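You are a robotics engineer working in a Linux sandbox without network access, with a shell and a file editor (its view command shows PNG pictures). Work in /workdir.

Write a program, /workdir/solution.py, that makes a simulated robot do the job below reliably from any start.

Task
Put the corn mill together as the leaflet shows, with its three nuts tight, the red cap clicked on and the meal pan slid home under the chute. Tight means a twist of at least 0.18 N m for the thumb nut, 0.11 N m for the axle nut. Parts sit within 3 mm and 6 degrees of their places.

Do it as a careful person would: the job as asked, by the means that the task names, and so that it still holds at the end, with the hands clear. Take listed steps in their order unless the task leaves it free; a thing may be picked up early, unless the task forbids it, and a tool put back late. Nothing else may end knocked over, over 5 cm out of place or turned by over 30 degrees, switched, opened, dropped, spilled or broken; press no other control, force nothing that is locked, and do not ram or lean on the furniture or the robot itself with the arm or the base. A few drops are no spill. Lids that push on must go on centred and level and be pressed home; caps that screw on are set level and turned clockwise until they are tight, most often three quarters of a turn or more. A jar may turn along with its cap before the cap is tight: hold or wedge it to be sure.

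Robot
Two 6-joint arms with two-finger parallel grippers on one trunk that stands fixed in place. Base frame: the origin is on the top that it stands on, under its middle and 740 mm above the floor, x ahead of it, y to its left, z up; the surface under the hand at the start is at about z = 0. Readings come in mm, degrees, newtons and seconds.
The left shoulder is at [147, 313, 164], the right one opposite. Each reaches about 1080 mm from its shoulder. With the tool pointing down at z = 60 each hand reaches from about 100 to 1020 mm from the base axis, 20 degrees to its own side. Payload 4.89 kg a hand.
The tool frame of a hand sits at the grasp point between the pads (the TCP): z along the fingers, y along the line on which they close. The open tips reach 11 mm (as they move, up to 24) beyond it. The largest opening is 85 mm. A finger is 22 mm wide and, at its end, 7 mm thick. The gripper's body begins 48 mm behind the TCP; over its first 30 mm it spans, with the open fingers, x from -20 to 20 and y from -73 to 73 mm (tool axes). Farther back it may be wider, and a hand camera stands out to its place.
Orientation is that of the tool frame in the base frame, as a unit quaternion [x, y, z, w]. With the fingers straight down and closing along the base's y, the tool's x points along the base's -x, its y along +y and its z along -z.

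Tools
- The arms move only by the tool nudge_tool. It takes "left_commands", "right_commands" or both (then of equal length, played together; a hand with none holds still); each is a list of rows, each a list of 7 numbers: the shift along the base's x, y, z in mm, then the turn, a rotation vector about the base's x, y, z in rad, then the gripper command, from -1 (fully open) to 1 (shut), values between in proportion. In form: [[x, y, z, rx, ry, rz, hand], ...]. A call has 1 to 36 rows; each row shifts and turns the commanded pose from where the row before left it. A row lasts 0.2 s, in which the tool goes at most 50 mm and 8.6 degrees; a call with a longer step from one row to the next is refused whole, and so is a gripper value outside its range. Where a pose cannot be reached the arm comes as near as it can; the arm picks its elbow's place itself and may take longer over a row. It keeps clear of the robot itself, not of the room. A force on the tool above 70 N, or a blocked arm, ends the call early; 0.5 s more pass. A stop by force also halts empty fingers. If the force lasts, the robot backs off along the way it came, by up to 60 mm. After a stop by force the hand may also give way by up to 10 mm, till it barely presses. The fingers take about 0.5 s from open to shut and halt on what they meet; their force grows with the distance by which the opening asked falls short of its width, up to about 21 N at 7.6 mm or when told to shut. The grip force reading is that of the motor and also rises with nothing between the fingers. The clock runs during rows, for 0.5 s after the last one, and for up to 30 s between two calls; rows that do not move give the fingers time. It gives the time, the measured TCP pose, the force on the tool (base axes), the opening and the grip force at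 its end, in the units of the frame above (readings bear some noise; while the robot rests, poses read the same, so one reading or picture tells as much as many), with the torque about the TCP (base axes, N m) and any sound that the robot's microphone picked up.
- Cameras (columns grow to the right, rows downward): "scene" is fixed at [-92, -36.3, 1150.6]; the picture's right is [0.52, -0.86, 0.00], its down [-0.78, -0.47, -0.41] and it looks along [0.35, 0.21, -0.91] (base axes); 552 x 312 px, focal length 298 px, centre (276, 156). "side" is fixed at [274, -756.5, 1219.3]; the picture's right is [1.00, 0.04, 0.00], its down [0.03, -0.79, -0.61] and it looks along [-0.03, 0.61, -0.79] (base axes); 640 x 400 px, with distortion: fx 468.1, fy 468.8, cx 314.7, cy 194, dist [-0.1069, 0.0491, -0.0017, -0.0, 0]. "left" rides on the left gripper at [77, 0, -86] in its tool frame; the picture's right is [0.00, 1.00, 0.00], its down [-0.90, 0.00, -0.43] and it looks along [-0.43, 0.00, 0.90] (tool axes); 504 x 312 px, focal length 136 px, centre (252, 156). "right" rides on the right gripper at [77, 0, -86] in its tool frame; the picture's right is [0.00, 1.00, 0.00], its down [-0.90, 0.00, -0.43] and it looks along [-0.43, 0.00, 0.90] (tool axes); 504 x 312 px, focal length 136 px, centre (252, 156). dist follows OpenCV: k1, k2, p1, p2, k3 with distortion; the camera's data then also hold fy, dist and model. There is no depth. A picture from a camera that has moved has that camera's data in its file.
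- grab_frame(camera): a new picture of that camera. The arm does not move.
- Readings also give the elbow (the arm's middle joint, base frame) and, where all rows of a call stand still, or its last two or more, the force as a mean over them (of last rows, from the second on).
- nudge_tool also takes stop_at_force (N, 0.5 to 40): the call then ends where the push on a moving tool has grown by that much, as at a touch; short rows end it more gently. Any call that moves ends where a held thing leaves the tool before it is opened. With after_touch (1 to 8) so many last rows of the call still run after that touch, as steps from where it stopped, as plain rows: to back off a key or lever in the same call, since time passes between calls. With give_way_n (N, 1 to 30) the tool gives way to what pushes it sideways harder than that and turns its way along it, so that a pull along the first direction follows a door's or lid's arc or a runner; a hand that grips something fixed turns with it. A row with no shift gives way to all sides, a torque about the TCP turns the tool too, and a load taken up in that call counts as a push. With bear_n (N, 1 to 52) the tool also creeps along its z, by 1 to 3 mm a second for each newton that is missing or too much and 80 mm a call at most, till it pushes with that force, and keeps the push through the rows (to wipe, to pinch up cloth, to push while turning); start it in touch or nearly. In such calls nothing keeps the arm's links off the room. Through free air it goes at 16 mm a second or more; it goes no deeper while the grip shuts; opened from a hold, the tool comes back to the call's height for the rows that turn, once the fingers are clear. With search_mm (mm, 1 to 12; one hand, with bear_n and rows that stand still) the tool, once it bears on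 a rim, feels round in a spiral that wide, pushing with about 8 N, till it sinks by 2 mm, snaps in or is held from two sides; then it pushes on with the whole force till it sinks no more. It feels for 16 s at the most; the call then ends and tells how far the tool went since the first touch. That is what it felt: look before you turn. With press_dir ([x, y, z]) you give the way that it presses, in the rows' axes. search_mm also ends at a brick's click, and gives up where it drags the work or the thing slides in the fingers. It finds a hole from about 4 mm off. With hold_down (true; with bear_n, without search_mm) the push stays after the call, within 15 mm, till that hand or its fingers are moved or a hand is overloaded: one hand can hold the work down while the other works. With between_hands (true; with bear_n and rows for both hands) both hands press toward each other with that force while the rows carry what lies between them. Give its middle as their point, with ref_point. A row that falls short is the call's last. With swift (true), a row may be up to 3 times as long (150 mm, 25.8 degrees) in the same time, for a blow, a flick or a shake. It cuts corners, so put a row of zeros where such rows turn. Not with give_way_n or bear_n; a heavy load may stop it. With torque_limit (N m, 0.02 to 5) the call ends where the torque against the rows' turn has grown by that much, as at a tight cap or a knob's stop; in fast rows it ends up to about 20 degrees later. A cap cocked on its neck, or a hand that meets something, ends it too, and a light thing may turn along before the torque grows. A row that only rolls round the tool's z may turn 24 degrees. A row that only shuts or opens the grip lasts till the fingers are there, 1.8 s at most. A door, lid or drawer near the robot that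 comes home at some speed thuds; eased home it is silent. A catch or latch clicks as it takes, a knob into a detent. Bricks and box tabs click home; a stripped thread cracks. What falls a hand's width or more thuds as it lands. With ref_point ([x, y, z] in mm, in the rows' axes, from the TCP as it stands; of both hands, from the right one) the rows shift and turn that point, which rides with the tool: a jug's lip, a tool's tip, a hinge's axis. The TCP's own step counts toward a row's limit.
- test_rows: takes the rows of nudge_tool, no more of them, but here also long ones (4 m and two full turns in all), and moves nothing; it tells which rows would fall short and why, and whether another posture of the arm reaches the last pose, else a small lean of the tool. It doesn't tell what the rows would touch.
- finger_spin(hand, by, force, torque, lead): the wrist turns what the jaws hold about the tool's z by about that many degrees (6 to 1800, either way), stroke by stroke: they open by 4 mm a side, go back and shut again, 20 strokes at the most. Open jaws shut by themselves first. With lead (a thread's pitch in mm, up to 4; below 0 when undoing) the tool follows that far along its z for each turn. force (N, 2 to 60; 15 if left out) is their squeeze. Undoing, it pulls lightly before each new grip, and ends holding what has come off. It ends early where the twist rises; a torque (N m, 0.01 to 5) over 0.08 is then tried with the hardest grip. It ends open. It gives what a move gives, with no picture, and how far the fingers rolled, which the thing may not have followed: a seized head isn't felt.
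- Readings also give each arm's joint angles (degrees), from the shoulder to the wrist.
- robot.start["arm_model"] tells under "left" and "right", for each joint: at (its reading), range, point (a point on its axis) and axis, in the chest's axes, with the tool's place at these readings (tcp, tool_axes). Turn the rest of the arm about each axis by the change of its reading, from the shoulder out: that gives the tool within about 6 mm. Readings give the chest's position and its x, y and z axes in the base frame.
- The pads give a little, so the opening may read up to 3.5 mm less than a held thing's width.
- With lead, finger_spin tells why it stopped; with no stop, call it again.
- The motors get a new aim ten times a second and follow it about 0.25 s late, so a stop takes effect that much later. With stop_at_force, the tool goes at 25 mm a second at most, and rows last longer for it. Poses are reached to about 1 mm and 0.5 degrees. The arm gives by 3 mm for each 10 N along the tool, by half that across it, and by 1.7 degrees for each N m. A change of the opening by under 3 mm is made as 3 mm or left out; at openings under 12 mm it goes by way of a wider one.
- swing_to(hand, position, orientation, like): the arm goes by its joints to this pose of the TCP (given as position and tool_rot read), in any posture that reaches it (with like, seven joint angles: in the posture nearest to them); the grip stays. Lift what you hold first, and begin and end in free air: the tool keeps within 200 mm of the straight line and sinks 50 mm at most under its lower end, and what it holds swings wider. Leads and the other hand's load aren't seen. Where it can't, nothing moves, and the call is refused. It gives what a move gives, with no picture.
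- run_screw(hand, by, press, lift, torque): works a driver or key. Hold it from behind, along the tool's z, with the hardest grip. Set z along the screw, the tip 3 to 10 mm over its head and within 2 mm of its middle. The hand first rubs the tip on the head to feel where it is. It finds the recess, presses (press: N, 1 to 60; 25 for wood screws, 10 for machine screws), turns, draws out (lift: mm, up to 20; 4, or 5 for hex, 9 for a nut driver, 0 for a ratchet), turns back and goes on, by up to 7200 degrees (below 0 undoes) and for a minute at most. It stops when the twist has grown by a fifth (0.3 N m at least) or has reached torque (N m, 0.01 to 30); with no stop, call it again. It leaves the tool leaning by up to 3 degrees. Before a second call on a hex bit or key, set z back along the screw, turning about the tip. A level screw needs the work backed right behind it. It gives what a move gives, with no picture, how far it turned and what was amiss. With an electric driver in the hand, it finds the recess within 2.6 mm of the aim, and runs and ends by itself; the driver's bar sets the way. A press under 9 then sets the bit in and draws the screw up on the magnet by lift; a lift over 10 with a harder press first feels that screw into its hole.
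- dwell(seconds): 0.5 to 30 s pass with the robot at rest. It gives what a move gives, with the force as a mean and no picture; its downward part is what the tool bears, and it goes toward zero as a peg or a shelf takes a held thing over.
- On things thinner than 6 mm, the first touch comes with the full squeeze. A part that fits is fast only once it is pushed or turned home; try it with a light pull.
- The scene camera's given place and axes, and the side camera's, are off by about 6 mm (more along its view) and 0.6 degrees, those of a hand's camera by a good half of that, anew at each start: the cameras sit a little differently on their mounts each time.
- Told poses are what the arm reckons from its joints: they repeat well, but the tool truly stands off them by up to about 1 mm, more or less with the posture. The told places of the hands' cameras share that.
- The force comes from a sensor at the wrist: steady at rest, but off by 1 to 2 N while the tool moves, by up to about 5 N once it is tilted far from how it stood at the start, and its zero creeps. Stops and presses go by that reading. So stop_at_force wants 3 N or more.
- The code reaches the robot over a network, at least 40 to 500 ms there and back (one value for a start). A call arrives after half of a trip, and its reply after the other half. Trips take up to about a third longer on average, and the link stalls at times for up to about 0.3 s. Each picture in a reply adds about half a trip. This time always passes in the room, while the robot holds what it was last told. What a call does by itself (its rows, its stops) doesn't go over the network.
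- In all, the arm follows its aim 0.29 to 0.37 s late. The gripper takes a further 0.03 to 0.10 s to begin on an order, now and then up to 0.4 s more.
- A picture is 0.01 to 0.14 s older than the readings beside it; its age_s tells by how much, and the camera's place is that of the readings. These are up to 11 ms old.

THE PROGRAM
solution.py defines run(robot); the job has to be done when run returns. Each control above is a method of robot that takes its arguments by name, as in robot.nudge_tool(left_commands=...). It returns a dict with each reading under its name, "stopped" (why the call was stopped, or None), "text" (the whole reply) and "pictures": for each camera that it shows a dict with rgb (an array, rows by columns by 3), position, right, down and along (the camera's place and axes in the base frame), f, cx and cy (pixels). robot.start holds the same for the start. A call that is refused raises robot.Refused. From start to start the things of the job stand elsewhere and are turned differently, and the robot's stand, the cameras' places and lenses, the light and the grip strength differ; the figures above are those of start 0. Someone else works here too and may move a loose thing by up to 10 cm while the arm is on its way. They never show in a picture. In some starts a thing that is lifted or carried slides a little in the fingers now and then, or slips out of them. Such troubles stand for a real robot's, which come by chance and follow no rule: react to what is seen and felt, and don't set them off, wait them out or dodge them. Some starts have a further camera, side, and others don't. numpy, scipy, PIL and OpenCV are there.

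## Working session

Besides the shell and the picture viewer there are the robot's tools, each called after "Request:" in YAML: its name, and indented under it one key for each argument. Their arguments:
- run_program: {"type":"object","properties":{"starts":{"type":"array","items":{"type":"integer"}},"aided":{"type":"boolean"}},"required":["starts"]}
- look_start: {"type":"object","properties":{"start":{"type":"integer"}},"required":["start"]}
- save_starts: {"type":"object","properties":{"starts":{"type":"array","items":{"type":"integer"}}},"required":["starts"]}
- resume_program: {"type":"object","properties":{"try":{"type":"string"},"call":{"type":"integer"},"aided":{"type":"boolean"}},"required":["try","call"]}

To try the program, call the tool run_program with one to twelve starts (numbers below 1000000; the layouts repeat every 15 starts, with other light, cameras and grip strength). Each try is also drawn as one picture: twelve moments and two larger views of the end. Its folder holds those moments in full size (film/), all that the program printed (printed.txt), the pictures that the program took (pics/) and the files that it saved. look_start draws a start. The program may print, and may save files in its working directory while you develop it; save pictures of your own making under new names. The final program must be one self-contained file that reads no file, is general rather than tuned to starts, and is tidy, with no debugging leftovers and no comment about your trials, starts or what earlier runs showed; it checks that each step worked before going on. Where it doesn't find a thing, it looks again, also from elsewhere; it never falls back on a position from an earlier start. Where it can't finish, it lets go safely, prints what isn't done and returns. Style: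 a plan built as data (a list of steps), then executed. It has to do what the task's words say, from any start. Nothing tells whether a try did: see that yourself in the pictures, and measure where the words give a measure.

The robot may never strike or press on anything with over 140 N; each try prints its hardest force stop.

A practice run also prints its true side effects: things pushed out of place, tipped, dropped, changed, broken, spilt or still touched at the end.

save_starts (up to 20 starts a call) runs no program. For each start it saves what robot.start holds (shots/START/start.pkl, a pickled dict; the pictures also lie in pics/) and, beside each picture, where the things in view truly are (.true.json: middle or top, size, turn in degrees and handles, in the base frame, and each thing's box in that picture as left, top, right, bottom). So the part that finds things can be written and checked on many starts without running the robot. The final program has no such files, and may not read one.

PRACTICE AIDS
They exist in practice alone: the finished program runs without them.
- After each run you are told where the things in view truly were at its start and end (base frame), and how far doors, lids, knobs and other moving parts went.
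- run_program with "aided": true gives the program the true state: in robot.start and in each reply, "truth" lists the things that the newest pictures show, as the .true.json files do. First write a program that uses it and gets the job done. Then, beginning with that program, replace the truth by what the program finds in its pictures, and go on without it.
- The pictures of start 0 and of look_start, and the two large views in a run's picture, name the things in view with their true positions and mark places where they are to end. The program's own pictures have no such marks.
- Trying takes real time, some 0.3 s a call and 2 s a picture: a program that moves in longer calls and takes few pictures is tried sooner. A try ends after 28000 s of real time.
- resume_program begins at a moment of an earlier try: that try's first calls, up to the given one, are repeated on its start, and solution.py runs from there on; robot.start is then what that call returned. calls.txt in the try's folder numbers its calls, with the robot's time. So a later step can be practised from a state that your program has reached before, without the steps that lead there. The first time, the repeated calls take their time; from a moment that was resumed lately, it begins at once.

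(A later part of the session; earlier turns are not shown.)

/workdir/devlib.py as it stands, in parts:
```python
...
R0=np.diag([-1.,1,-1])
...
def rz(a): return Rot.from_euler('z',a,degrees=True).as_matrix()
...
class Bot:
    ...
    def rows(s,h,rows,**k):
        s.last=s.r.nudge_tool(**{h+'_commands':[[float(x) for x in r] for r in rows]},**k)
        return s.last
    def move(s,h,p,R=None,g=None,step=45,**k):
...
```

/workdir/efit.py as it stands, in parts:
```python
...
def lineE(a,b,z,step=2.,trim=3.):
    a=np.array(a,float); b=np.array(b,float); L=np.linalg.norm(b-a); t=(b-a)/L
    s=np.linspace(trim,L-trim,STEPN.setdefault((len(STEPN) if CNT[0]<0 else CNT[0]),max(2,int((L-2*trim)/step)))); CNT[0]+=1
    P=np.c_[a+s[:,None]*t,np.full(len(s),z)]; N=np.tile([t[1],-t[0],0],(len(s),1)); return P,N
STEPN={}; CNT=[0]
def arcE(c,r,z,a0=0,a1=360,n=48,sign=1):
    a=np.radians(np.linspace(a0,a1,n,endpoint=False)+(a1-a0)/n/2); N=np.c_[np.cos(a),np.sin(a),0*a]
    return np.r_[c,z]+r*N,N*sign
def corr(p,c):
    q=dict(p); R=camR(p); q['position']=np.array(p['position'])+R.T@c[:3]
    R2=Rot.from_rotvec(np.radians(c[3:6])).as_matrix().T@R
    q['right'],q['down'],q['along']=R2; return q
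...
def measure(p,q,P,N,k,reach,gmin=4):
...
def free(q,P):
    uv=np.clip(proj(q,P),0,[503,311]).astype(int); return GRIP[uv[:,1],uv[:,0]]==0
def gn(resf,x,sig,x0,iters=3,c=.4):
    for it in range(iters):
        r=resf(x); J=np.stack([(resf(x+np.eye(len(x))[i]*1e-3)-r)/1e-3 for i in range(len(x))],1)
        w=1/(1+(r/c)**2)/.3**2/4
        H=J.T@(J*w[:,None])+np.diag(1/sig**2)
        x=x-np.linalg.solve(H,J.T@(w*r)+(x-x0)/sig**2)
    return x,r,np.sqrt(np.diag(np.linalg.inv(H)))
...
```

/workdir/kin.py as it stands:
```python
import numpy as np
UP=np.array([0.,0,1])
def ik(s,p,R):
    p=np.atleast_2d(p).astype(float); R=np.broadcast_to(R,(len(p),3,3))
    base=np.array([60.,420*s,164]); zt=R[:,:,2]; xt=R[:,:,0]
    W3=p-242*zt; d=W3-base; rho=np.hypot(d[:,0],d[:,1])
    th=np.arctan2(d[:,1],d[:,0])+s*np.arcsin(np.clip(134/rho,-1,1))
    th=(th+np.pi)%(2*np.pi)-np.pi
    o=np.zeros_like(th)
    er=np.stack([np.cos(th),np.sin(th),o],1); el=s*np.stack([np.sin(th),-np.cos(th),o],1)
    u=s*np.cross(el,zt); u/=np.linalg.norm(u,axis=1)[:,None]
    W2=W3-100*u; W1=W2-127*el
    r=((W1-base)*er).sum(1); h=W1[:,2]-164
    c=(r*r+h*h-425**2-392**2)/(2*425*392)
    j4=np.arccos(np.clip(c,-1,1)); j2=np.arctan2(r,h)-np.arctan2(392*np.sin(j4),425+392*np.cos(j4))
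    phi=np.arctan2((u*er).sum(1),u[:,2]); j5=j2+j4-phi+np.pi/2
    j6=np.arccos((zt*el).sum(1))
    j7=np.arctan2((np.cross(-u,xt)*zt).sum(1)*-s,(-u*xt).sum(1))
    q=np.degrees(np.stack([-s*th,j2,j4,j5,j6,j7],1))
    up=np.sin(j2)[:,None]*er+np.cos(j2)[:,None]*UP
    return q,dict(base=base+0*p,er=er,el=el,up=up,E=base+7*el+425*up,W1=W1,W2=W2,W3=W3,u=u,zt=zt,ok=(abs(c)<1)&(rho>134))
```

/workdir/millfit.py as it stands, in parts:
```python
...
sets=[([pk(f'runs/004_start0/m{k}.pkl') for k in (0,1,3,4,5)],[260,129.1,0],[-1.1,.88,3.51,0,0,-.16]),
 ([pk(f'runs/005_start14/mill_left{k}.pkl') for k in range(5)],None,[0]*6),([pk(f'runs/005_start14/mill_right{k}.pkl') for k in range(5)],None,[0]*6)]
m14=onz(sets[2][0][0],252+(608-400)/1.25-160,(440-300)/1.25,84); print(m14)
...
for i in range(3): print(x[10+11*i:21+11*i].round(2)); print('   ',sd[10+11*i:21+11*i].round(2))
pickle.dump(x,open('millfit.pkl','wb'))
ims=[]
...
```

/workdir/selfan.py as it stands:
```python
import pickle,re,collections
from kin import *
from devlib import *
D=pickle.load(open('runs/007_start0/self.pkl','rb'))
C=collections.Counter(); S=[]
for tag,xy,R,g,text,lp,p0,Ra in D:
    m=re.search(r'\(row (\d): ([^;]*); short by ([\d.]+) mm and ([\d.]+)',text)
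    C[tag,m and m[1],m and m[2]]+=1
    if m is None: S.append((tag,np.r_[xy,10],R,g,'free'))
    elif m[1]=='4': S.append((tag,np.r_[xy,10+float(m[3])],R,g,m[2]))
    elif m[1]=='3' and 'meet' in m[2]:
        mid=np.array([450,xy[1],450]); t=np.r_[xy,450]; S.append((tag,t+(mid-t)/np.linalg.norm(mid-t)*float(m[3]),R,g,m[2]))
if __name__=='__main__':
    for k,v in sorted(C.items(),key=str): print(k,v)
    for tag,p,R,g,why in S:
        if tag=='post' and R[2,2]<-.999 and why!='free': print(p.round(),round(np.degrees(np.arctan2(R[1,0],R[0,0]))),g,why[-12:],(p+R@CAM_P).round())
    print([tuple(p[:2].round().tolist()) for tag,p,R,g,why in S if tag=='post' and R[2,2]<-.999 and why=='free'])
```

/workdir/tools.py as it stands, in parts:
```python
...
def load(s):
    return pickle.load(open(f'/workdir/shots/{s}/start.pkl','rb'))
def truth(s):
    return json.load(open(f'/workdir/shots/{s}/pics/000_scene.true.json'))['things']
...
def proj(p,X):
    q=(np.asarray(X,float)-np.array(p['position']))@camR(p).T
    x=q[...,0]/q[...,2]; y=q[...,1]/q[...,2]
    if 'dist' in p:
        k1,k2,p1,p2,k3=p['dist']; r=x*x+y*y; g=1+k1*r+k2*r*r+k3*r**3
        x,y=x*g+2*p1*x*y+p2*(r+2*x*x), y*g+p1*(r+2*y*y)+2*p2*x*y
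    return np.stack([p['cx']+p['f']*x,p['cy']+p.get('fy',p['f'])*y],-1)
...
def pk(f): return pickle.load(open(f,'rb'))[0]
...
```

View /workdir/v/a.png

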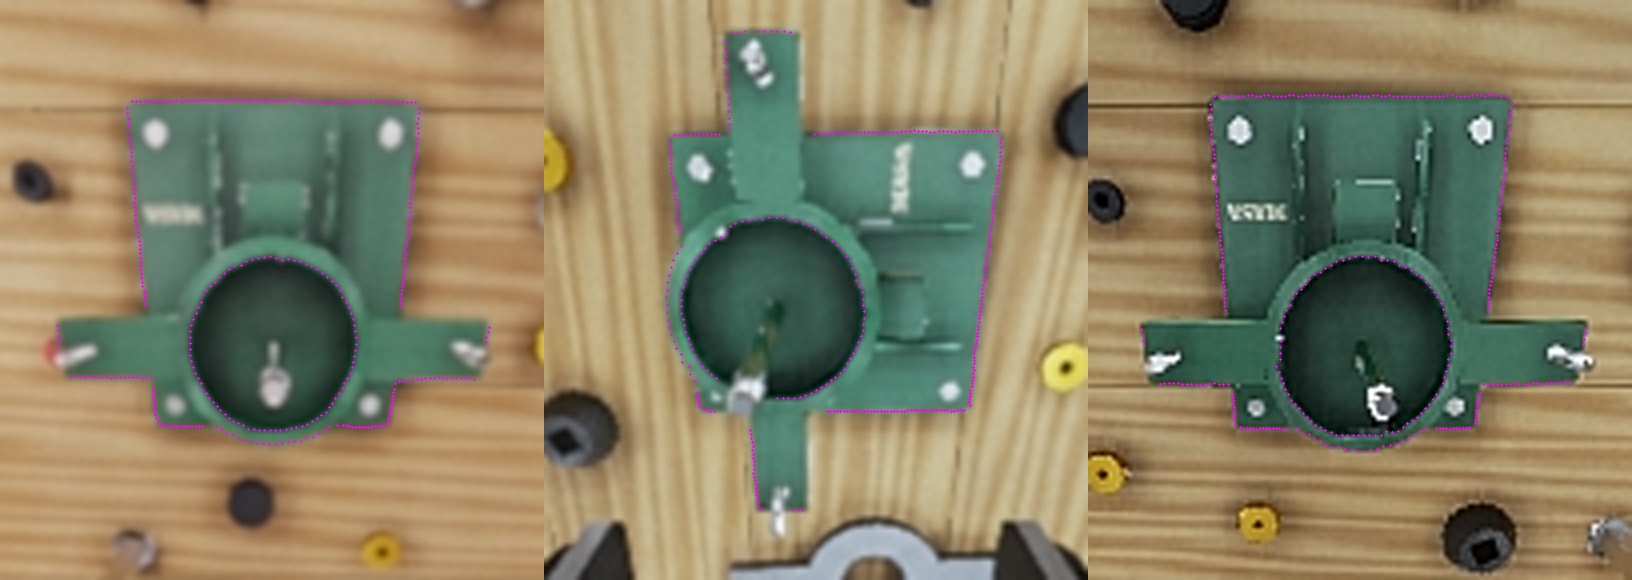

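```bash
cd /workdir; cat devlib.py > solution.py; cat >> solution.py <<'EOF'
def run(robot):
    b=Bot(robot); m=np.array([308.9,-70.3,0])
    b.move('right',[420,-420,420],R0); b.move('left',[420,420,420],R0)
    for h,home in (('left',[420,420,420]),('right',[420,-420,420])):
        b.move(h,m+[0,0,260],R0,g=1-2*4/85)
        for name,x,y,z,psi in (('table',-60,100,0,0),('plate',-65,52,10,0),('rail',-85,30,16,0),('ear',0,66,80,90),('stud',0,87,118,90),('axle',0,0,186,90)):
            if h=='right': y=-y
            else: psi=-psi
            if name=='table': x=-20; y=y*1.7
            R=rz(psi)@R0
            if name in('plate','rail'): R=rz(0)@R0
            b.move(h,m+[x,y,260],R); b.move(h,m+[x,y,z+24+12],R)
            r=b.rows(h,[[0,0,-2,0,0,0,b.g[h]]]*12,stop_at_force=3)
            print(h,name,np.round(np.array(r[h+'_position'])-m-[0,0,24.2],1),r[h+'_contact_force'],bool(r['stopped']),r[h+'_gripper_width'])
            b.move(h,m+[x,y,260],R)
        b.move(h,home,R0)
EOF
cat > partfit.py <<'EOF'
from efit import *
np.set_printoptions(suppress=True,linewidth=150)
X=pickle.load(open('millfit.pkl','rb')); CAL={'left':X[24:30],'right':X[35:41]}
T=truth(14); d='runs/005_start14/'
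def sq(a,z,sign):
    c=[(-a,-a),(a,-a),(a,a),(-a,a)]; E=[lineE(c[i],c[(i+1)%4],z,.7,1.5) for i in range(4)]
    return np.vstack([e[0] for e in E]),np.vstack([e[1] for e in E])*sign
BLUE=(-.5,0,1); YEL=(.3,.7,-1.2); RED=(1,-1.4,0)
def ears(ey,ex,z,k,r0=50):
    E=[]
    for s in (1,-1):
        c=[(r0*s,-ex*s),(ey*s,-ex*s),(ey*s,ex*s),(r0*s,ex*s)]
        for i in range(3): E.append((*lineE(c[i],c[i+1],z,1),k))
    return E
def rect(a,b,z,k,trim):
    c=[(-a,-b),(a,-b),(a,b),(-a,b)]; return [(*lineE(c[i],c[(i+1)%4],z,1,trim),k) for i in range(4)]
C=lambda r,z,k,s=1,c=(0,0):(*arcE(c,r,z,sign=s),k)
M={0:(lambda d:[C(d[0],d[2],YEL),C(d[1],d[2],LUM,-1)],[14,4.5,8]),
12:(lambda d:[C(d[0],d[2],YEL),C(d[1],d[2],LUM,-1)],[14,3.3,15]),
13:(lambda d:[C(d[0],d[2],YEL),C(d[1],d[2],LUM,-1)],[14,3.3,15]),
1:(lambda d:[(*sq(d[0],d[2],1),BLUE),C(d[1],d[2],LUM,-1)],[8,4.5,100]),
2:(lambda d:[C(d[0],d[2],BLUE),(*sq(d[1],d[2],-1),LUM)],[19,8.5,24]),
3:(lambda d:[C(d[0],d[2],BLUE),(*sq(d[1],d[2],-1),LUM)],[17,8.5,38]),
8:(lambda d:[C(d[0],d[2],BLUE),(*sq(d[1],d[2],-1),LUM)],[16,8.5,16]),
6:(lambda d:[C(d[0],d[2],DARK),C(d[1],d[2],LUM,-1)],[10,4,8]),
7:(lambda d:[C(d[0],d[2],DARK),C(d[1],d[2],LUM,-1)],[10,4,8]),
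15:(lambda d:[C(d[0],d[1],DARK)],[17,18]),
14:(lambda d:[C(d[0],d[1],RED)],[9,12]),
10:(lambda d:[C(d[0],d[1],LUM,-1)],[4.5,40]),
4:(lambda d:[C(d[0],d[2],BLUE),C(d[1],d[2],LUM,-1),C(d[3],d[2],LUM,-1,(d[4],0)),C(d[3],d[2],LUM,-1,(-d[4],0))]+ears(d[5],d[6],d[2],BLUE),[47,22,12,4,87,102,13]),
5:(lambda d:[C(d[0],d[1],RED),C(d[3],d[2],LUM,-1,(d[4],0)),C(d[3],d[2],LUM,-1,(-d[4],0))]+ears(d[5],d[6],d[2],RED,70),[50,55,4,4,87,102,13]),
11:(lambda d:rect(d[0],d[1],d[2],BLUE,9),[28,33,32]),
}
ims=[]
for i,(f,d0) in M.items():
    t=T[i]; h='left' if t['centre'][1]>-30 else 'right'
    ps=[corr(pk(d+f"p_{t['name'].replace(' ','_')}_{i}_{k}.pkl"),CAL[h]) for k in (0,1)]
    x=np.r_[t['centre'][:2],t['yaw'],d0].astype(float); x0=x.copy(); sig=np.r_[3,3,3,np.full(len(d0),3.)]
    STEPN.clear()
    def W(P,x,o=1): return P@Rot.from_euler('z',x[2],degrees=True).as_matrix().T+np.array([x[0],x[1],0])*o
    def mod(x): CNT[0]=0; return f(x[3:])
    for reach in (3,2,1.5,1.2,1.2):
        S=[]
        for p in ps:
            for ei,(P,N,k) in enumerate(mod(x)):
                Pw,Nw=W(P,x),W(N,x,0); uv,n,ok,g=measure(p,p,Pw,Nw,k,reach,6); v=p['position']-Pw
                ok&=free(p,Pw)&((v*Nw).sum(1)/v[:,2]<.1)
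                S.append((p,ei,ok,uv[ok],n[ok]))
        def resf(x):
            E=mod(x); return np.concatenate([((proj(p,W(E[ei][0][ok],x))-uv)*n).sum(1) for p,ei,ok,uv,n in S if ok.any()])
        x,r,sd=gn(resf,x,sig,x0,3,reach/4)
    print(t['name'],(x[:3]-x0[:3]).round(1),x[3:].round(2),sd[3:].round(2),len(r),np.median(abs(r)).round(2))
EOF
python3 partfit.py
```

```text
thrust ring [-0.6 -1.  -0. ] [13.77  3.95  9.42] [0.14 0.13 0.8 ] 145 0.13
thumb nut [-1.4  0.3  0. ] [13.44  2.96 15.67] [0.13 0.12 0.62] 140 0.17
thumb nut [-1.4  0.8  0. ] [13.24  3.03 15.72] [0.14 0.12 0.6 ] 141 0.2
square drive sleeve [-0.9 -0.7  0.8] [  8.1    4.32 101.32] [0.08 0.11 0.28] 162 0.18
cone burr [-1.1 -1.   0.7] [16.77  7.76 25.41] [0.13 0.12 0.63] 158 0.12
feed worm [-1.1 -0.6  0.4] [18.62  7.21 38.71] [0.13 0.14 0.66] 153 0.17
spacing collar [-0.5 -0.6  0.3] [16.27  7.7  17.11] [0.09 0.09 0.3 ] 157 0.11
stud spacer [-1.5 -0.  -0. ] [9.96 3.8  8.87] [0.13 0.14 0.77] 147 0.11
stud spacer [-1.2  0.6 -0. ] [9.93 3.82 9.03] [0.14 0.13 0.63] 146 0.14
axle nut [-1.1  0.4 -0. ] [16.44 14.98] [0.15 0.76] 78 0.19
grip cap [-1.3  1.1  0. ] [ 8.98 10.9 ] [0.15 1.88] 81 0.1
crank grip [-1.4  0.9 -0. ] [ 4.42 41.05] [0.1  0.43] 56 0.11
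burr ring [-0.4 -0.7 -0.4] [ 47.24  22.9   12.93   3.29  88.09 101.88  14.2 ] [0.13 0.13 0.25 0.14 0.19 0.21 0.07] 545 0.13
corn hopper [-1.6  0.6  0.1] [ 49.72  55.01   5.03   3.72  88.28 102.27  14.07] [0.19 0.47 0.43 0.15 0.23 0.28 0.12] 381 0.19
meal pan [-1.   1.3 -0.1] [27.68 32.46 33.88] [0.08 0.11 0.24] 304 0.14
```

Request:
run_program:
  starts: [14]
  aided: true

```text
start 14: the program ran to its end; ended at 100 s after 54 calls; force stops 0; side effects: none; picture: runs/008_start14/film.png
truly, at the start (base frame, mm): thrust ring middle [144.0, -22.0, 4.0], turned 157.0 degrees; square drive sleeve middle [445.0, 110.0, 50.0], turned 84.0 degrees; cone burr middle [444.0, 17.0, 12.0], turned 25.0 degrees; feed worm middle [449.0, 203.0, 19.0], turned -36.0 degrees; burr ring middle [253.0, 133.0, 6.0], turned 3.0 degrees; corn hopper middle [482.0, -406.0, 28.0], turned 17.0 degrees; stud spacer middle [134.0, -104.0, 4.0], turned 95.0 degrees; stud spacer middle [242.0, -206.0, 4.0], turned 164.0 degrees; spacing collar middle [106.0, 172.0, 8.0], turned 72.0 degrees; mill crank middle [491.0, 301.0, 29.0], turned 172.0 degrees; crank grip middle [277.0, -338.0, 20.0], turned -119.0 degrees; meal pan middle [302.0, -534.0, 16.0], turned -153.0 degrees; thumb nut middle [392.0, -230.0, 8.0], turned 7.0 degrees; thumb nut middle [428.0, -134.0, 8.0], turned 136.0 degrees; grip cap middle [192.0, -336.0, 7.0], turned -129.0 degrees; axle nut middle [155.0, -149.0, 10.0], turned -176.0 degrees
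truly, at the end (base frame, mm): thrust ring middle [144.0, -22.0, 4.0], turned 157.0 degrees; square drive sleeve middle [445.0, 110.0, 50.0], turned 84.0 degrees; cone burr middle [444.0, 17.0, 12.0], turned 25.0 degrees; feed worm middle [449.0, 203.0, 19.0], turned -36.0 degrees; burr ring middle [253.0, 133.0, 6.0], turned 3.0 degrees; corn hopper middle [482.0, -406.0, 28.0], turned 17.0 degrees; stud spacer middle [134.0, -104.0, 4.0], turned 95.0 degrees; stud spacer middle [242.0, -206.0, 4.0], turned 164.0 degrees; spacing collar middle [106.0, 172.0, 8.0], turned 72.0 degrees; mill crank middle [491.0, 301.0, 29.0], turned 172.0 degrees; crank grip middle [277.0, -338.0, 20.0], turned -119.0 degrees; meal pan middle [302.0, -534.0, 16.0], turned -153.0 degrees; thumb nut middle [392.0, -230.0, 8.0], turned 7.0 degrees; thumb nut middle [428.0, -134.0, 8.0], turned 136.0 degrees; grip cap middle [192.0, -336.0, 7.0], turned -129.0 degrees; axle nut middle [155.0, -149.0, 10.0], turned -176.0 degrees
left table [-20.  170.4  11.9] [0.0, -0.1, 0.3] True 3.6
left plate [-64.9  52.2  13.5] [0.3, 0.6, 0.8] True 3.6
left rail [-85.5  29.9  16.9] [0.0, 0.0, 0.5] True 3.6
left ear [ 0.2 65.9 79.9] [0.0, 0.0, 0.6] True 3.6
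left stud [  0.3  86.8 116.3] [0.1, -0.4, 0.2] True 3.6
left axle [  0.6   0.3 185.4] [0.3, -0.1, 0.6] True 3.6
right table [ -19.2 -170.    -0.4] [-0.3, -0.5, 1.8] True 4.0
right plate [-64.2 -52.8  11.7] [-0.6, -0.3, -0.5] True 4.0
right rail [-84.8 -31.1  15.8] [-0.6, -0.8, 0.4] True 4.3
right ear [  0.6 -66.2  79.8] [-0.4, -0.1, 1.5] True 4.0
right stud [  0.2 -86.6 115.1] [0.2, -0.7, 1.5] True 4.3
right axle [-8.000e-01  1.000e-01  1.851e+02] [-0.6, -1.9, 1.2] True 4.0
```

```bash
cd /workdir; mkdir -p src
cat > src/10_geometry.py <<'EOF'
"""Puts the corn mill together in the order of its leaflet.

The hand cameras are calibrated on the mill's fixed body. Every part is then looked for,
measured from close by, gripped, measured again in the fingers and fitted by feel, and each
step is checked before the next begins. Lengths are in mm, angles in degrees, poses are
4 x 4 matrices in the robot's base frame.
"""
import itertools
from dataclasses import dataclass, field, replace

import cv2
import numpy as np
from scipy.spatial.transform import Rotation


class Setback(Exception):
    """A step went wrong in a way that another attempt may put right."""


class Stuck(Exception):
    """The job cannot go on."""


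# ---------------------------------------------------------------- geometry

UP = np.array([0.0, 0.0, 1.0])


def pose(at=(0, 0, 0), yaw=0.0, pitch=0.0):
    """The frame at a point, turned about z and then about its own y."""
    (cy, cp), (sy, sp) = np.cos(np.radians([yaw, pitch])), np.sin(np.radians([yaw, pitch]))
    return np.array([[cy * cp, -sy, cy * sp, at[0]], [sy * cp, cy, sy * sp, at[1]],
                     [-sp, 0, cp, at[2]], [0, 0, 0, 1.0]])


def small_pose(six):
    """The frame given by a shift and a rotation vector in degrees."""
    frame = pose(six[:3])
    frame[:3, :3] = cv2.Rodrigues(np.radians(np.array(six[3:6], float)))[0]
    return frame


def inverse(frame):
    return np.linalg.inv(frame)


def carry(frame, points):
    return np.asarray(points, float) @ frame[:3, :3].T + frame[:3, 3]


def shifted(frame, by):
    return pose(by) @ frame


def raised(frame, by):
    return shifted(frame, (0, 0, by))


def yaw_of(frame):
    return np.degrees(np.arctan2(-frame[0, 1], frame[1, 1]))


def lean_of(frame):
    """The angle between the frame's z and straight up."""
    return np.degrees(np.arccos(np.clip(frame[2, 2], -1, 1)))


def wrap(angle, period=360.0):
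    return (angle + period / 2) % period - period / 2


def length(vectors):
    return np.sqrt((np.asarray(vectors) ** 2).sum(-1))


def unit(vectors):
    return vectors / np.maximum(length(vectors), 1e-9)[..., None]


def gap(a, b):
    """The level distance between two frames."""
    return float(length(a[:2, 3] - b[:2, 3]))


def turn_between(a, b):
    """The rotation vector (rad, base axes) that takes frame a to frame b."""
    return Rotation.from_matrix(b[:3, :3] @ a[:3, :3].T).as_rotvec()


def line(a, b, step, turn=8.0):
    """Evenly spaced poses after a, up to and including b."""
    shift, spin = b[:3, 3] - a[:3, 3], turn_between(a, b)
    count = int(np.ceil(max(length(shift) / step, np.degrees(length(spin)) / turn, 1)))
    share = np.arange(1, count + 1)[:, None] / count
    frames = np.tile(np.eye(4), (count, 1, 1))
    frames[:, :3, :3] = Rotation.from_rotvec(share * spin).as_matrix() @ a[:3, :3]
    frames[:, :3, 3] = a[:3, 3] + share * shift
    return frames


def drum(radius, z0, z1, at=(0, 0), top=None):
    """An upright cylinder or cone, in the form that depth_off takes."""
    return (*at, 0, 0, radius, radius if top is None else top, z0, z1)


def block(x0, x1, y0, y1, z0, z1):
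    """An upright box, in the form that depth_off takes."""
    return ((x0 + x1) / 2, (y0 + y1) / 2, abs(x1 - x0) / 2, abs(y1 - y0) / 2, 0, 0, z0, z1)


def depth_off(solids, points):
    """The signed distance of points from the nearest of the solids."""
    x, y, half_x, half_y, r0, r1, z0, z1 = np.array(solids, float).T
    px, py, pz = (points[..., k, None] for k in range(3))
    dx, dy = abs(px - x) - half_x, abs(py - y) - half_y
    radius = r0 + (r1 - r0) * np.clip((pz - z0) / (z1 - z0), 0, 1)
    side = np.hypot(np.maximum(dx, 0), np.maximum(dy, 0)) + np.minimum(np.maximum(dx, dy), 0) - radius
    end = np.maximum(z0 - pz, pz - z1)
    return (np.hypot(np.maximum(side, 0), np.maximum(end, 0)) + np.minimum(np.maximum(side, end), 0)).min(-1)


def off_segment(points, a, b):
    along = b - a
    share = np.clip(((points - a) * along).sum(-1) / (along * along).sum(-1), 0, 1)
    return length(points - a - share[..., None] * along)
EOF
cat > src/30_arm.py <<'EOF'


# ---------------------------------------------------------------- the robot's shape

SIDES = {"left": 1, "right": -1}
JOINT_LOW = np.array([-165, -90, 8, -60, 12, -170])
JOINT_HIGH = np.array([165, 105, 160, 268, 165, 170])
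UPPER_ARM, FOREARM, ARM_OFFSET, WRIST_LINK, TOOL_LENGTH = 425, 392, 134, 100, 242
FULL_OPENING, PAD_HALF_WIDTH = 85.0, 11.0
CAMERA_AT = np.array([77.0, 0, -86])
STAND = [drum(55, 0, 45), block(-115, 55, -22, 22, 45, 105)]
POLE = np.array([-15.0, 0, 100]), np.array([-220.0, 0, 800])
BODY_MARGIN = 28.0


def tip_reach(opening):
    """How far the finger tips lie beyond the TCP."""
    return np.sqrt(57.5 ** 2 - (opening / 2 - 5.5) ** 2) - 33


def hand_balls(opening):
    """The gripper as balls (x, y, z, radius) in the tool frame; the pads come first."""
    tip, half = tip_reach(opening), opening / 2
    signs = list(itertools.product((1, -1), repeat=2))
    balls = [(5 * i, j * (half + 6.3), tip - z, 6.3) for i, j in signs for z in (6.3, 15, 24, 33)]
    links = (((half + 21, tip - 48), (55 + 0.06 * opening, -62 - 0.22 * opening), 10, 9.5),
             ((half + 8, tip - 44), (14, -78), 11, 8))
    for start, end, x, radius in links:
        balls += [(i * x, j * y, z, radius) for i, j in signs for y, z in np.linspace(start, end, 4)]
    balls += [(0, y, z, 19) for y, z in ((-10, -65), (10, -65), (-22, -82), (22, -82), (-45, -82), (45, -82))]
    balls += [(24 * np.cos(a), 24 * np.sin(a), -105, 15) for a in np.arange(8) * np.pi / 4]
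    balls += [(-40, j * 8, -96 + i * 8, 14) for i, j in signs]
    balls += [(82 + i * 9, j * 9, -95 - i * 4, 15) for i, j in signs]
    return np.array(balls + [(52, 0, -110, 10), (0, 0, -135, 39)], float)


PAD_BALLS = 16


def skeleton(side, joints):
    """The points and axes of an arm for rows of joint angles, and its tool poses."""
    j1, j2, j3, j4, j5, j6 = np.radians(np.atleast_2d(joints)).T[..., None]
    sign, zero = SIDES[side], np.zeros_like(j1)
    ahead = np.hstack([np.cos(j1), -sign * np.sin(j1), zero])
    inward = np.hstack([-np.sin(j1), -sign * np.cos(j1), zero])

    def leaning(angle):
        return np.sin(angle) * ahead + np.cos(angle) * UP

    base = np.array([60.0, 420 * sign, 164]) + zero
    elbow = base + 7 * inward + UPPER_ARM * leaning(j2)
    wrist1 = elbow + FOREARM * leaning(j2 + j3)
    wrist2 = wrist1 + (ARM_OFFSET - 7) * inward
    link = leaning(j2 + j3 - j4 + np.pi / 2)
    wrist3 = wrist2 + WRIST_LINK * link
    z = np.cos(j5) * inward + np.sin(j5) * leaning(j2 + j3 - j4 + np.pi)
    x = -np.cos(j6) * link + sign * np.sin(j6) * np.cross(z, link)
    tool = np.tile(np.eye(4), (len(z), 1, 1))
    tool[:, :3] = np.stack([x, np.cross(z, x), z, wrist3 + TOOL_LENGTH * z], -1)
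    return dict(base=base, inward=inward, upper=leaning(j2), elbow=elbow, wrist1=wrist1,
                wrist2=wrist2, wrist3=wrist3, link=link, z=z, tool=tool)


def joints_for(side, tools):
    """The elbow-up joint angles for tool poses; NaN where there are none in range."""
    tools = np.asarray(tools).reshape(-1, 4, 4)
    sign, x, z = SIDES[side], tools[:, :3, 0], tools[:, :3, 2]
    wrist = tools[:, :3, 3] - TOOL_LENGTH * z - [60, 420 * sign, 164]
    with np.errstate(invalid="ignore"):
        heading = np.arctan2(wrist[:, 1], wrist[:, 0]) + sign * np.arcsin(ARM_OFFSET / length(wrist[:, :2]))
        ahead = np.stack([np.cos(heading), np.sin(heading), 0 * heading], -1)
        inward = sign * np.cross(ahead, UP)
        link = unit(sign * np.cross(inward, z))
        wrist = wrist - WRIST_LINK * link
        out, up = (wrist * ahead).sum(1), wrist[:, 2]
        j3 = np.arccos((out ** 2 + up ** 2 - UPPER_ARM ** 2 - FOREARM ** 2) / (2 * UPPER_ARM * FOREARM))
        j2 = np.arctan2(out, up) - np.arctan2(FOREARM * np.sin(j3), UPPER_ARM + FOREARM * np.cos(j3))
        j4 = j2 + j3 + np.pi / 2 - np.arctan2((link * ahead).sum(1), link[:, 2])
        j5 = np.arccos((z * inward).sum(1))
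        j6 = np.arctan2(sign * (np.cross(z, link) * x).sum(1), -(link * x).sum(1))
        joints = np.degrees(np.stack([-sign * heading, j2, j3, j4, j5, j6], -1))
        joints[~((joints > JOINT_LOW) & (joints < JOINT_HIGH)).all(1)] = np.nan
    return joints


def limbs(bones):
    """An arm's links as capsules (start, end, radius): those at its shoulder, then the outer ones."""
    base, inward, elbow = bones["base"], bones["inward"], bones["elbow"]
    shoulder, w1, w2, w3 = base + 138 * inward, bones["wrist1"], bones["wrist2"], bones["wrist3"]
    inner = [(base - 164 * UP, base + 10 * UP, 60), (base - 190 * UP, base - 150 * UP, 76),
             (base, base + 150 * inward, 60), (shoulder, shoulder + 60 * bones["upper"], 58),
             (shoulder, shoulder + UPPER_ARM * bones["upper"], 50)]
    outer = [(elbow + 15 * inward, elbow + 140 * inward, 57), (elbow, w1, 40), (w1 - 15 * inward, w2, 40),
             (w2 - 20 * bones["link"], w3, 40), (w3 - 20 * bones["z"], w3 + 97 * bones["z"], 40)]
    return inner, outer


def balls_along(capsules):
    """Capsules as rows of balls, one row for each posture."""
    rows = []
    for a, b, radius in capsules:
        count = int(length(b - a).max() / (0.8 * radius)) + 2
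        centres = np.linspace(a, b, count, axis=1)
        rows.append(np.concatenate([centres, np.full_like(centres[..., :1], radius)], -1))
    return np.concatenate(rows, 1)


def balls_at(tools, balls):
    """Balls given in the tool frame, for each tool pose."""
    centres = np.einsum("nij,kj->nki", tools[:, :3, :3], balls[:, :3]) + tools[:, None, :3, 3]
    return np.concatenate([centres, np.broadcast_to(balls[:, 3:], centres[..., :1].shape)], -1)


def whole_arm(side, joints):
    """One posture of an arm with its hand, as capsules."""
    bones = skeleton(side, joints)
    hand = [((0, -40, -60), (0, 40, -60), 40), ((0, -45, -10), (0, 45, -10), 30), ((-30, 0, -100), (80, 0, -95), 28)]
    hand = [(carry(bones["tool"][0], a), carry(bones["tool"][0], b), radius) for a, b, radius in hand]
    inner, outer = limbs(bones)
    return [(a[0], b[0], radius) for a, b, radius in inner + outer] + hand


# ---------------------------------------------------------------- keeping clear

ROOM = np.array([[-420, -860], [790, 860]])


@dataclass
class Space:
    """What one arm has to keep clear of: the table, the things on it and the robot itself."""
    side: str
    things: list
    other_joints: np.ndarray

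    def clearance(self, joints, opening, load=None, body_margin=BODY_MARGIN):
        """The room to spare for each posture, negative where it collides; load is balls in the tool frame."""
        spare = np.full(len(joints), -np.inf)
        valid = np.isfinite(joints).all(1)
        if not valid.any():
            return spare
        bones = skeleton(self.side, joints[valid])
        inner, outer = limbs(bones)
        own = hand_balls(opening) if load is None else np.vstack([hand_balls(opening), load])
        hand, wrist = balls_at(bones["tool"], own), balls_along(outer[2:])
        front = np.concatenate([hand, wrist], 1)
        balls = np.concatenate([front, balls_along(inner[2:] + outer[:2])], 1)
        centres, radii = balls[..., :3], balls[..., 3]
        body = [off_segment(front[..., :3], a[:, None], b[:, None]) - front[..., 3] - radius for a, b, radius in inner]
        body += [off_segment(hand[..., :3], a[:, None], b[:, None]) - hand[..., 3] - radius for a, b, radius in outer[:2]]
        body += [off_segment(centres, a, b) - radii - radius
                 for a, b, radius in whole_arm(SIDES_OTHER[self.side], self.other_joints) + [(*POLE, 25)]]
        body.append(depth_off(STAND, centres) - radii + body_margin / 2)
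        least = np.min([room.min(1) for room in body], 0) - body_margin
        least = np.where(least < 0, least, least + 10)
        walls = np.minimum(centres[..., :2] - ROOM[0], ROOM[1] - centres[..., :2]).min(-1) - radii
        least = np.minimum(least, np.minimum(walls.min(1), (centres[..., 2] - radii)[:, PAD_BALLS:].min(1) - 4))
        loose = np.where(np.arange(balls.shape[1]) < len(own), 0, 8) + radii
        for thing in self.things:
            local = carry(inverse(thing.pose), centres)
            near = length(local) < thing.kind.extent + radii + 60
            room = np.full(radii.shape, 50.0)
            room[near] = depth_off(thing.kind.solids, local[near]) - loose[near] - thing.doubt
            least = np.minimum(least, room.min(1))
        spare[valid] = least
        return spare

    def room_at(self, tools, opening, load=None):
        return self.clearance(joints_for(self.side, tools), opening, load)

    def sweep(self, start, goal):
        """Joint angles from start to goal, in steps that a row can make."""
        tools = skeleton(self.side, np.linspace(start, goal, 25))["tool"]
        shift = length(np.diff(tools[:, :3, 3], axis=0)).max() / 42
        turn = max(np.degrees(length(turn_between(a, b))) for a, b in zip(tools, tools[1:])) / 7.5
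        return np.linspace(start, goal, int(24 * max(shift, turn)) + 2)

    def route(self, start, goal, opening, load=None):
        """Tool poses of a free path between two postures, by way of others if need be; None if there is none."""
        ends = self.clearance(np.array([start, goal]), opening, load)
        if ends[1] < 0:
            return None
        floor = min(skeleton(self.side, [start, goal])["tool"][:, 2, 3].min(), TRAVEL_HEIGHT) - 5
        known = {}

        def leg(i, j):
            if (i, j) not in known:
                steps = self.sweep(stops[i], stops[j])
                fine = np.linspace(stops[i], stops[j], 2 * len(steps) - 1)
                tools = skeleton(self.side, fine)["tool"]
                away = length(tools[:, None, :3, 3] - end_points)
                wanted = np.minimum(ends - 1 + 0.15 * away, 20).min(1)
                free = tools[:, 2, 3].min() > floor and (self.clearance(fine, opening, load) > wanted).all()
                known[i, j] = steps[1:] if free else None
            return known[i, j]

        end_tools = skeleton(self.side, [start, goal])["tool"]
        end_points = end_tools[:, :3, 3]
        stops = [start, goal]
        for end, tool in zip((start, goal), end_tools):
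            for rise in (40, 100, 180):
                stops += [joints_for(self.side, raised(tool, rise))[0], joints_for(self.side, tool @ pose((0, 0, -rise)))[0]]
            for (out, z), share in itertools.product(((400, 200), (400, 330), (560, 330)), (0, 0.5)):
                stop = posture(self.side, 0, out, z)
                stop[[0, 5]] = (end + share * (start + goal - 2 * end))[[0, 5]]
                stops.append(stop)
        usable = 2 + np.flatnonzero(self.clearance(np.array(stops[2:]), opening, load) > 5)
        chains = [(0, *via, 1) for count in range(3) for via in itertools.permutations(usable, count)]
        chains.sort(key=lambda chain: sum(length((stops[i] - stops[j]) * JOINT_COST) + 5 for i, j in zip(chain, chain[1:])))
        for chain in chains:
            pairs = list(zip(chain, chain[1:]))
            if all(leg(*pair) is not None for pair in pairs[:1] + pairs[:0:-1]):
                return skeleton(self.side, np.vstack([leg(*pair) for pair in pairs]))["tool"]
        return None


SIDES_OTHER = {"left": "right", "right": "left"}
JOINT_COST = np.array([1, 1, 1, 0.5, 0.5, 0.3])
TRAVEL_HEIGHT = 150.0


def posture(side, heading, out, z):
    """The joint angles with the tool down, that far out along a heading (positive outward) and that high."""
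    sign = SIDES[side]
    joints = joints_for(side, pose((60 + out, (420 - ARM_OFFSET) * sign, z), 0, 180))[0]
    joints[0] = -heading
    return joints
EOF
cat > t_kin.py <<'EOF'
exec(open('src/10_geometry.py').read()); exec(open('src/30_arm.py').read())
from tools import load
import time
for s in (0,3):
  d=load(s)
  for h in SIDES:
    q=np.array(d[h+'_joint angles'])[[0,1,3,4,5,6]]
    T=skeleton(h,q)['tool'][0]
    print(T[:3,3].round(1),d[h+'_position'],Rotation.from_matrix(T[:3,:3]).as_quat().round(3),(joints_for(h,T)-q).round(2))
rng=np.random.default_rng(0)
for h in SIDES:
    q=rng.uniform([-100,-30,30,30,40,-160],[100,60,150,160,140,160],(200,6)); e=joints_for(h,skeleton(h,q)['tool'])-q
    print(np.nanmedian(abs(e)), (abs(e).max(1)<1e-6).mean())
print(skeleton('right',[67.1, 14.2, 146.0, 193.2, 102.6, 18.5])['tool'].round(2),pose((160,25.7,63.4),45,180-35).round(2))
# against test_rows data
import selfan
other=np.array(joints_for('left',pose((400,700,450),0,180))[0])
sp=Space('right',[],other); out={True:[],False:[]}
t=time.time()
for tag,p,R,g,why in selfan.S:
    if 'joint' in why: continue
    T=np.eye(4); T[:3,:3]=R; T[:3,3]=p
    if why=='free': T[2,3]=60
    c=sp.room_at(T,85*(1-g)/2)[0]
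    out[why=='free'].append((round(c) if np.isfinite(c) else -999,tag))
print(time.time()-t)
print('blocked',sorted(out[False])[-25:]); print('median',np.median([a for a,b in out[False]])); print('free',sorted(out[True])[:25])
EOF
python3 t_kin.py
```

```text
[479.6 587.3 401.9] [479.5, 587.4, 401.8] [-0.  1.  0.  0.] [[ 0. -0.  0.  0.  0.  0.]]
[474.7   1.4 413.6] [474.7, 1.2, 413.7] [-0.003  1.    -0.001 -0.   ] [[ 0.  0. -0.  0.  0. -0.]]
[456.2 130.6 394.4] [456.2, 130.5, 394.4] [ 0.  1. -0.  0.] [[-0. -0.  0.  0.  0. -0.]]
[ 605.  -383.3  354.9] [605.2, -383.5, 354.9] [ 0.     1.    -0.001 -0.   ] [[ 0. -0.  0.  0.  0.  0.]]
7.105427357601002e-15 0.895
7.105427357601002e-15 0.89
[[[ -0.58  -0.71   0.41 160.12]
  [ -0.58   0.71   0.4   25.71]
  [ -0.57  -0.    -0.82  63.58]
  [  0.     0.     0.     1.  ]]] [[ -0.58  -0.71   0.41 160.  ]
 [ -0.58   0.71   0.41  25.7 ]
 [ -0.57   0.    -0.82  63.4 ]
 [  0.     0.     0.     1.  ]]
0.3532423973083496
blocked [(21, 'other'), (22, 'other'), (22, 'post'), (23, 'post'), (24, 'other'), (24, 'other'), (24, 'other'), (24, 'post'), (25, 'other'), (25, 'other'), (25, 'other'), (25, 'post'), (27, 'other'), (27, 'own'), (28, 'own'), (29, 'own'), (30, 'other'), (30, 'other'), (31, 'other'), (32, 'other'), (32, 'other'), (35, 'other'), (36, 'other'), (41, 'other'), (47, 'other')]
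median -4.0
free [(-20, 'post'), (-15, 'own'), (-15, 'post'), (-7, 'own'), (-7, 'post'), (-6, 'post'), (-5, 'post'), (-4, 'post'), (-3, 'post'), (-3, 'post'), (5, 'own'), (11, 'post'), (12, 'post'), (12, 'post'), (13, 'own'), (14, 'own'), (15, 'post'), (16, 'post'), (16, 'post'), (17, 'post'), (17, 'post'), (18, 'post'), (21, 'post'), (23, 'post'), (24, 'post')]
```

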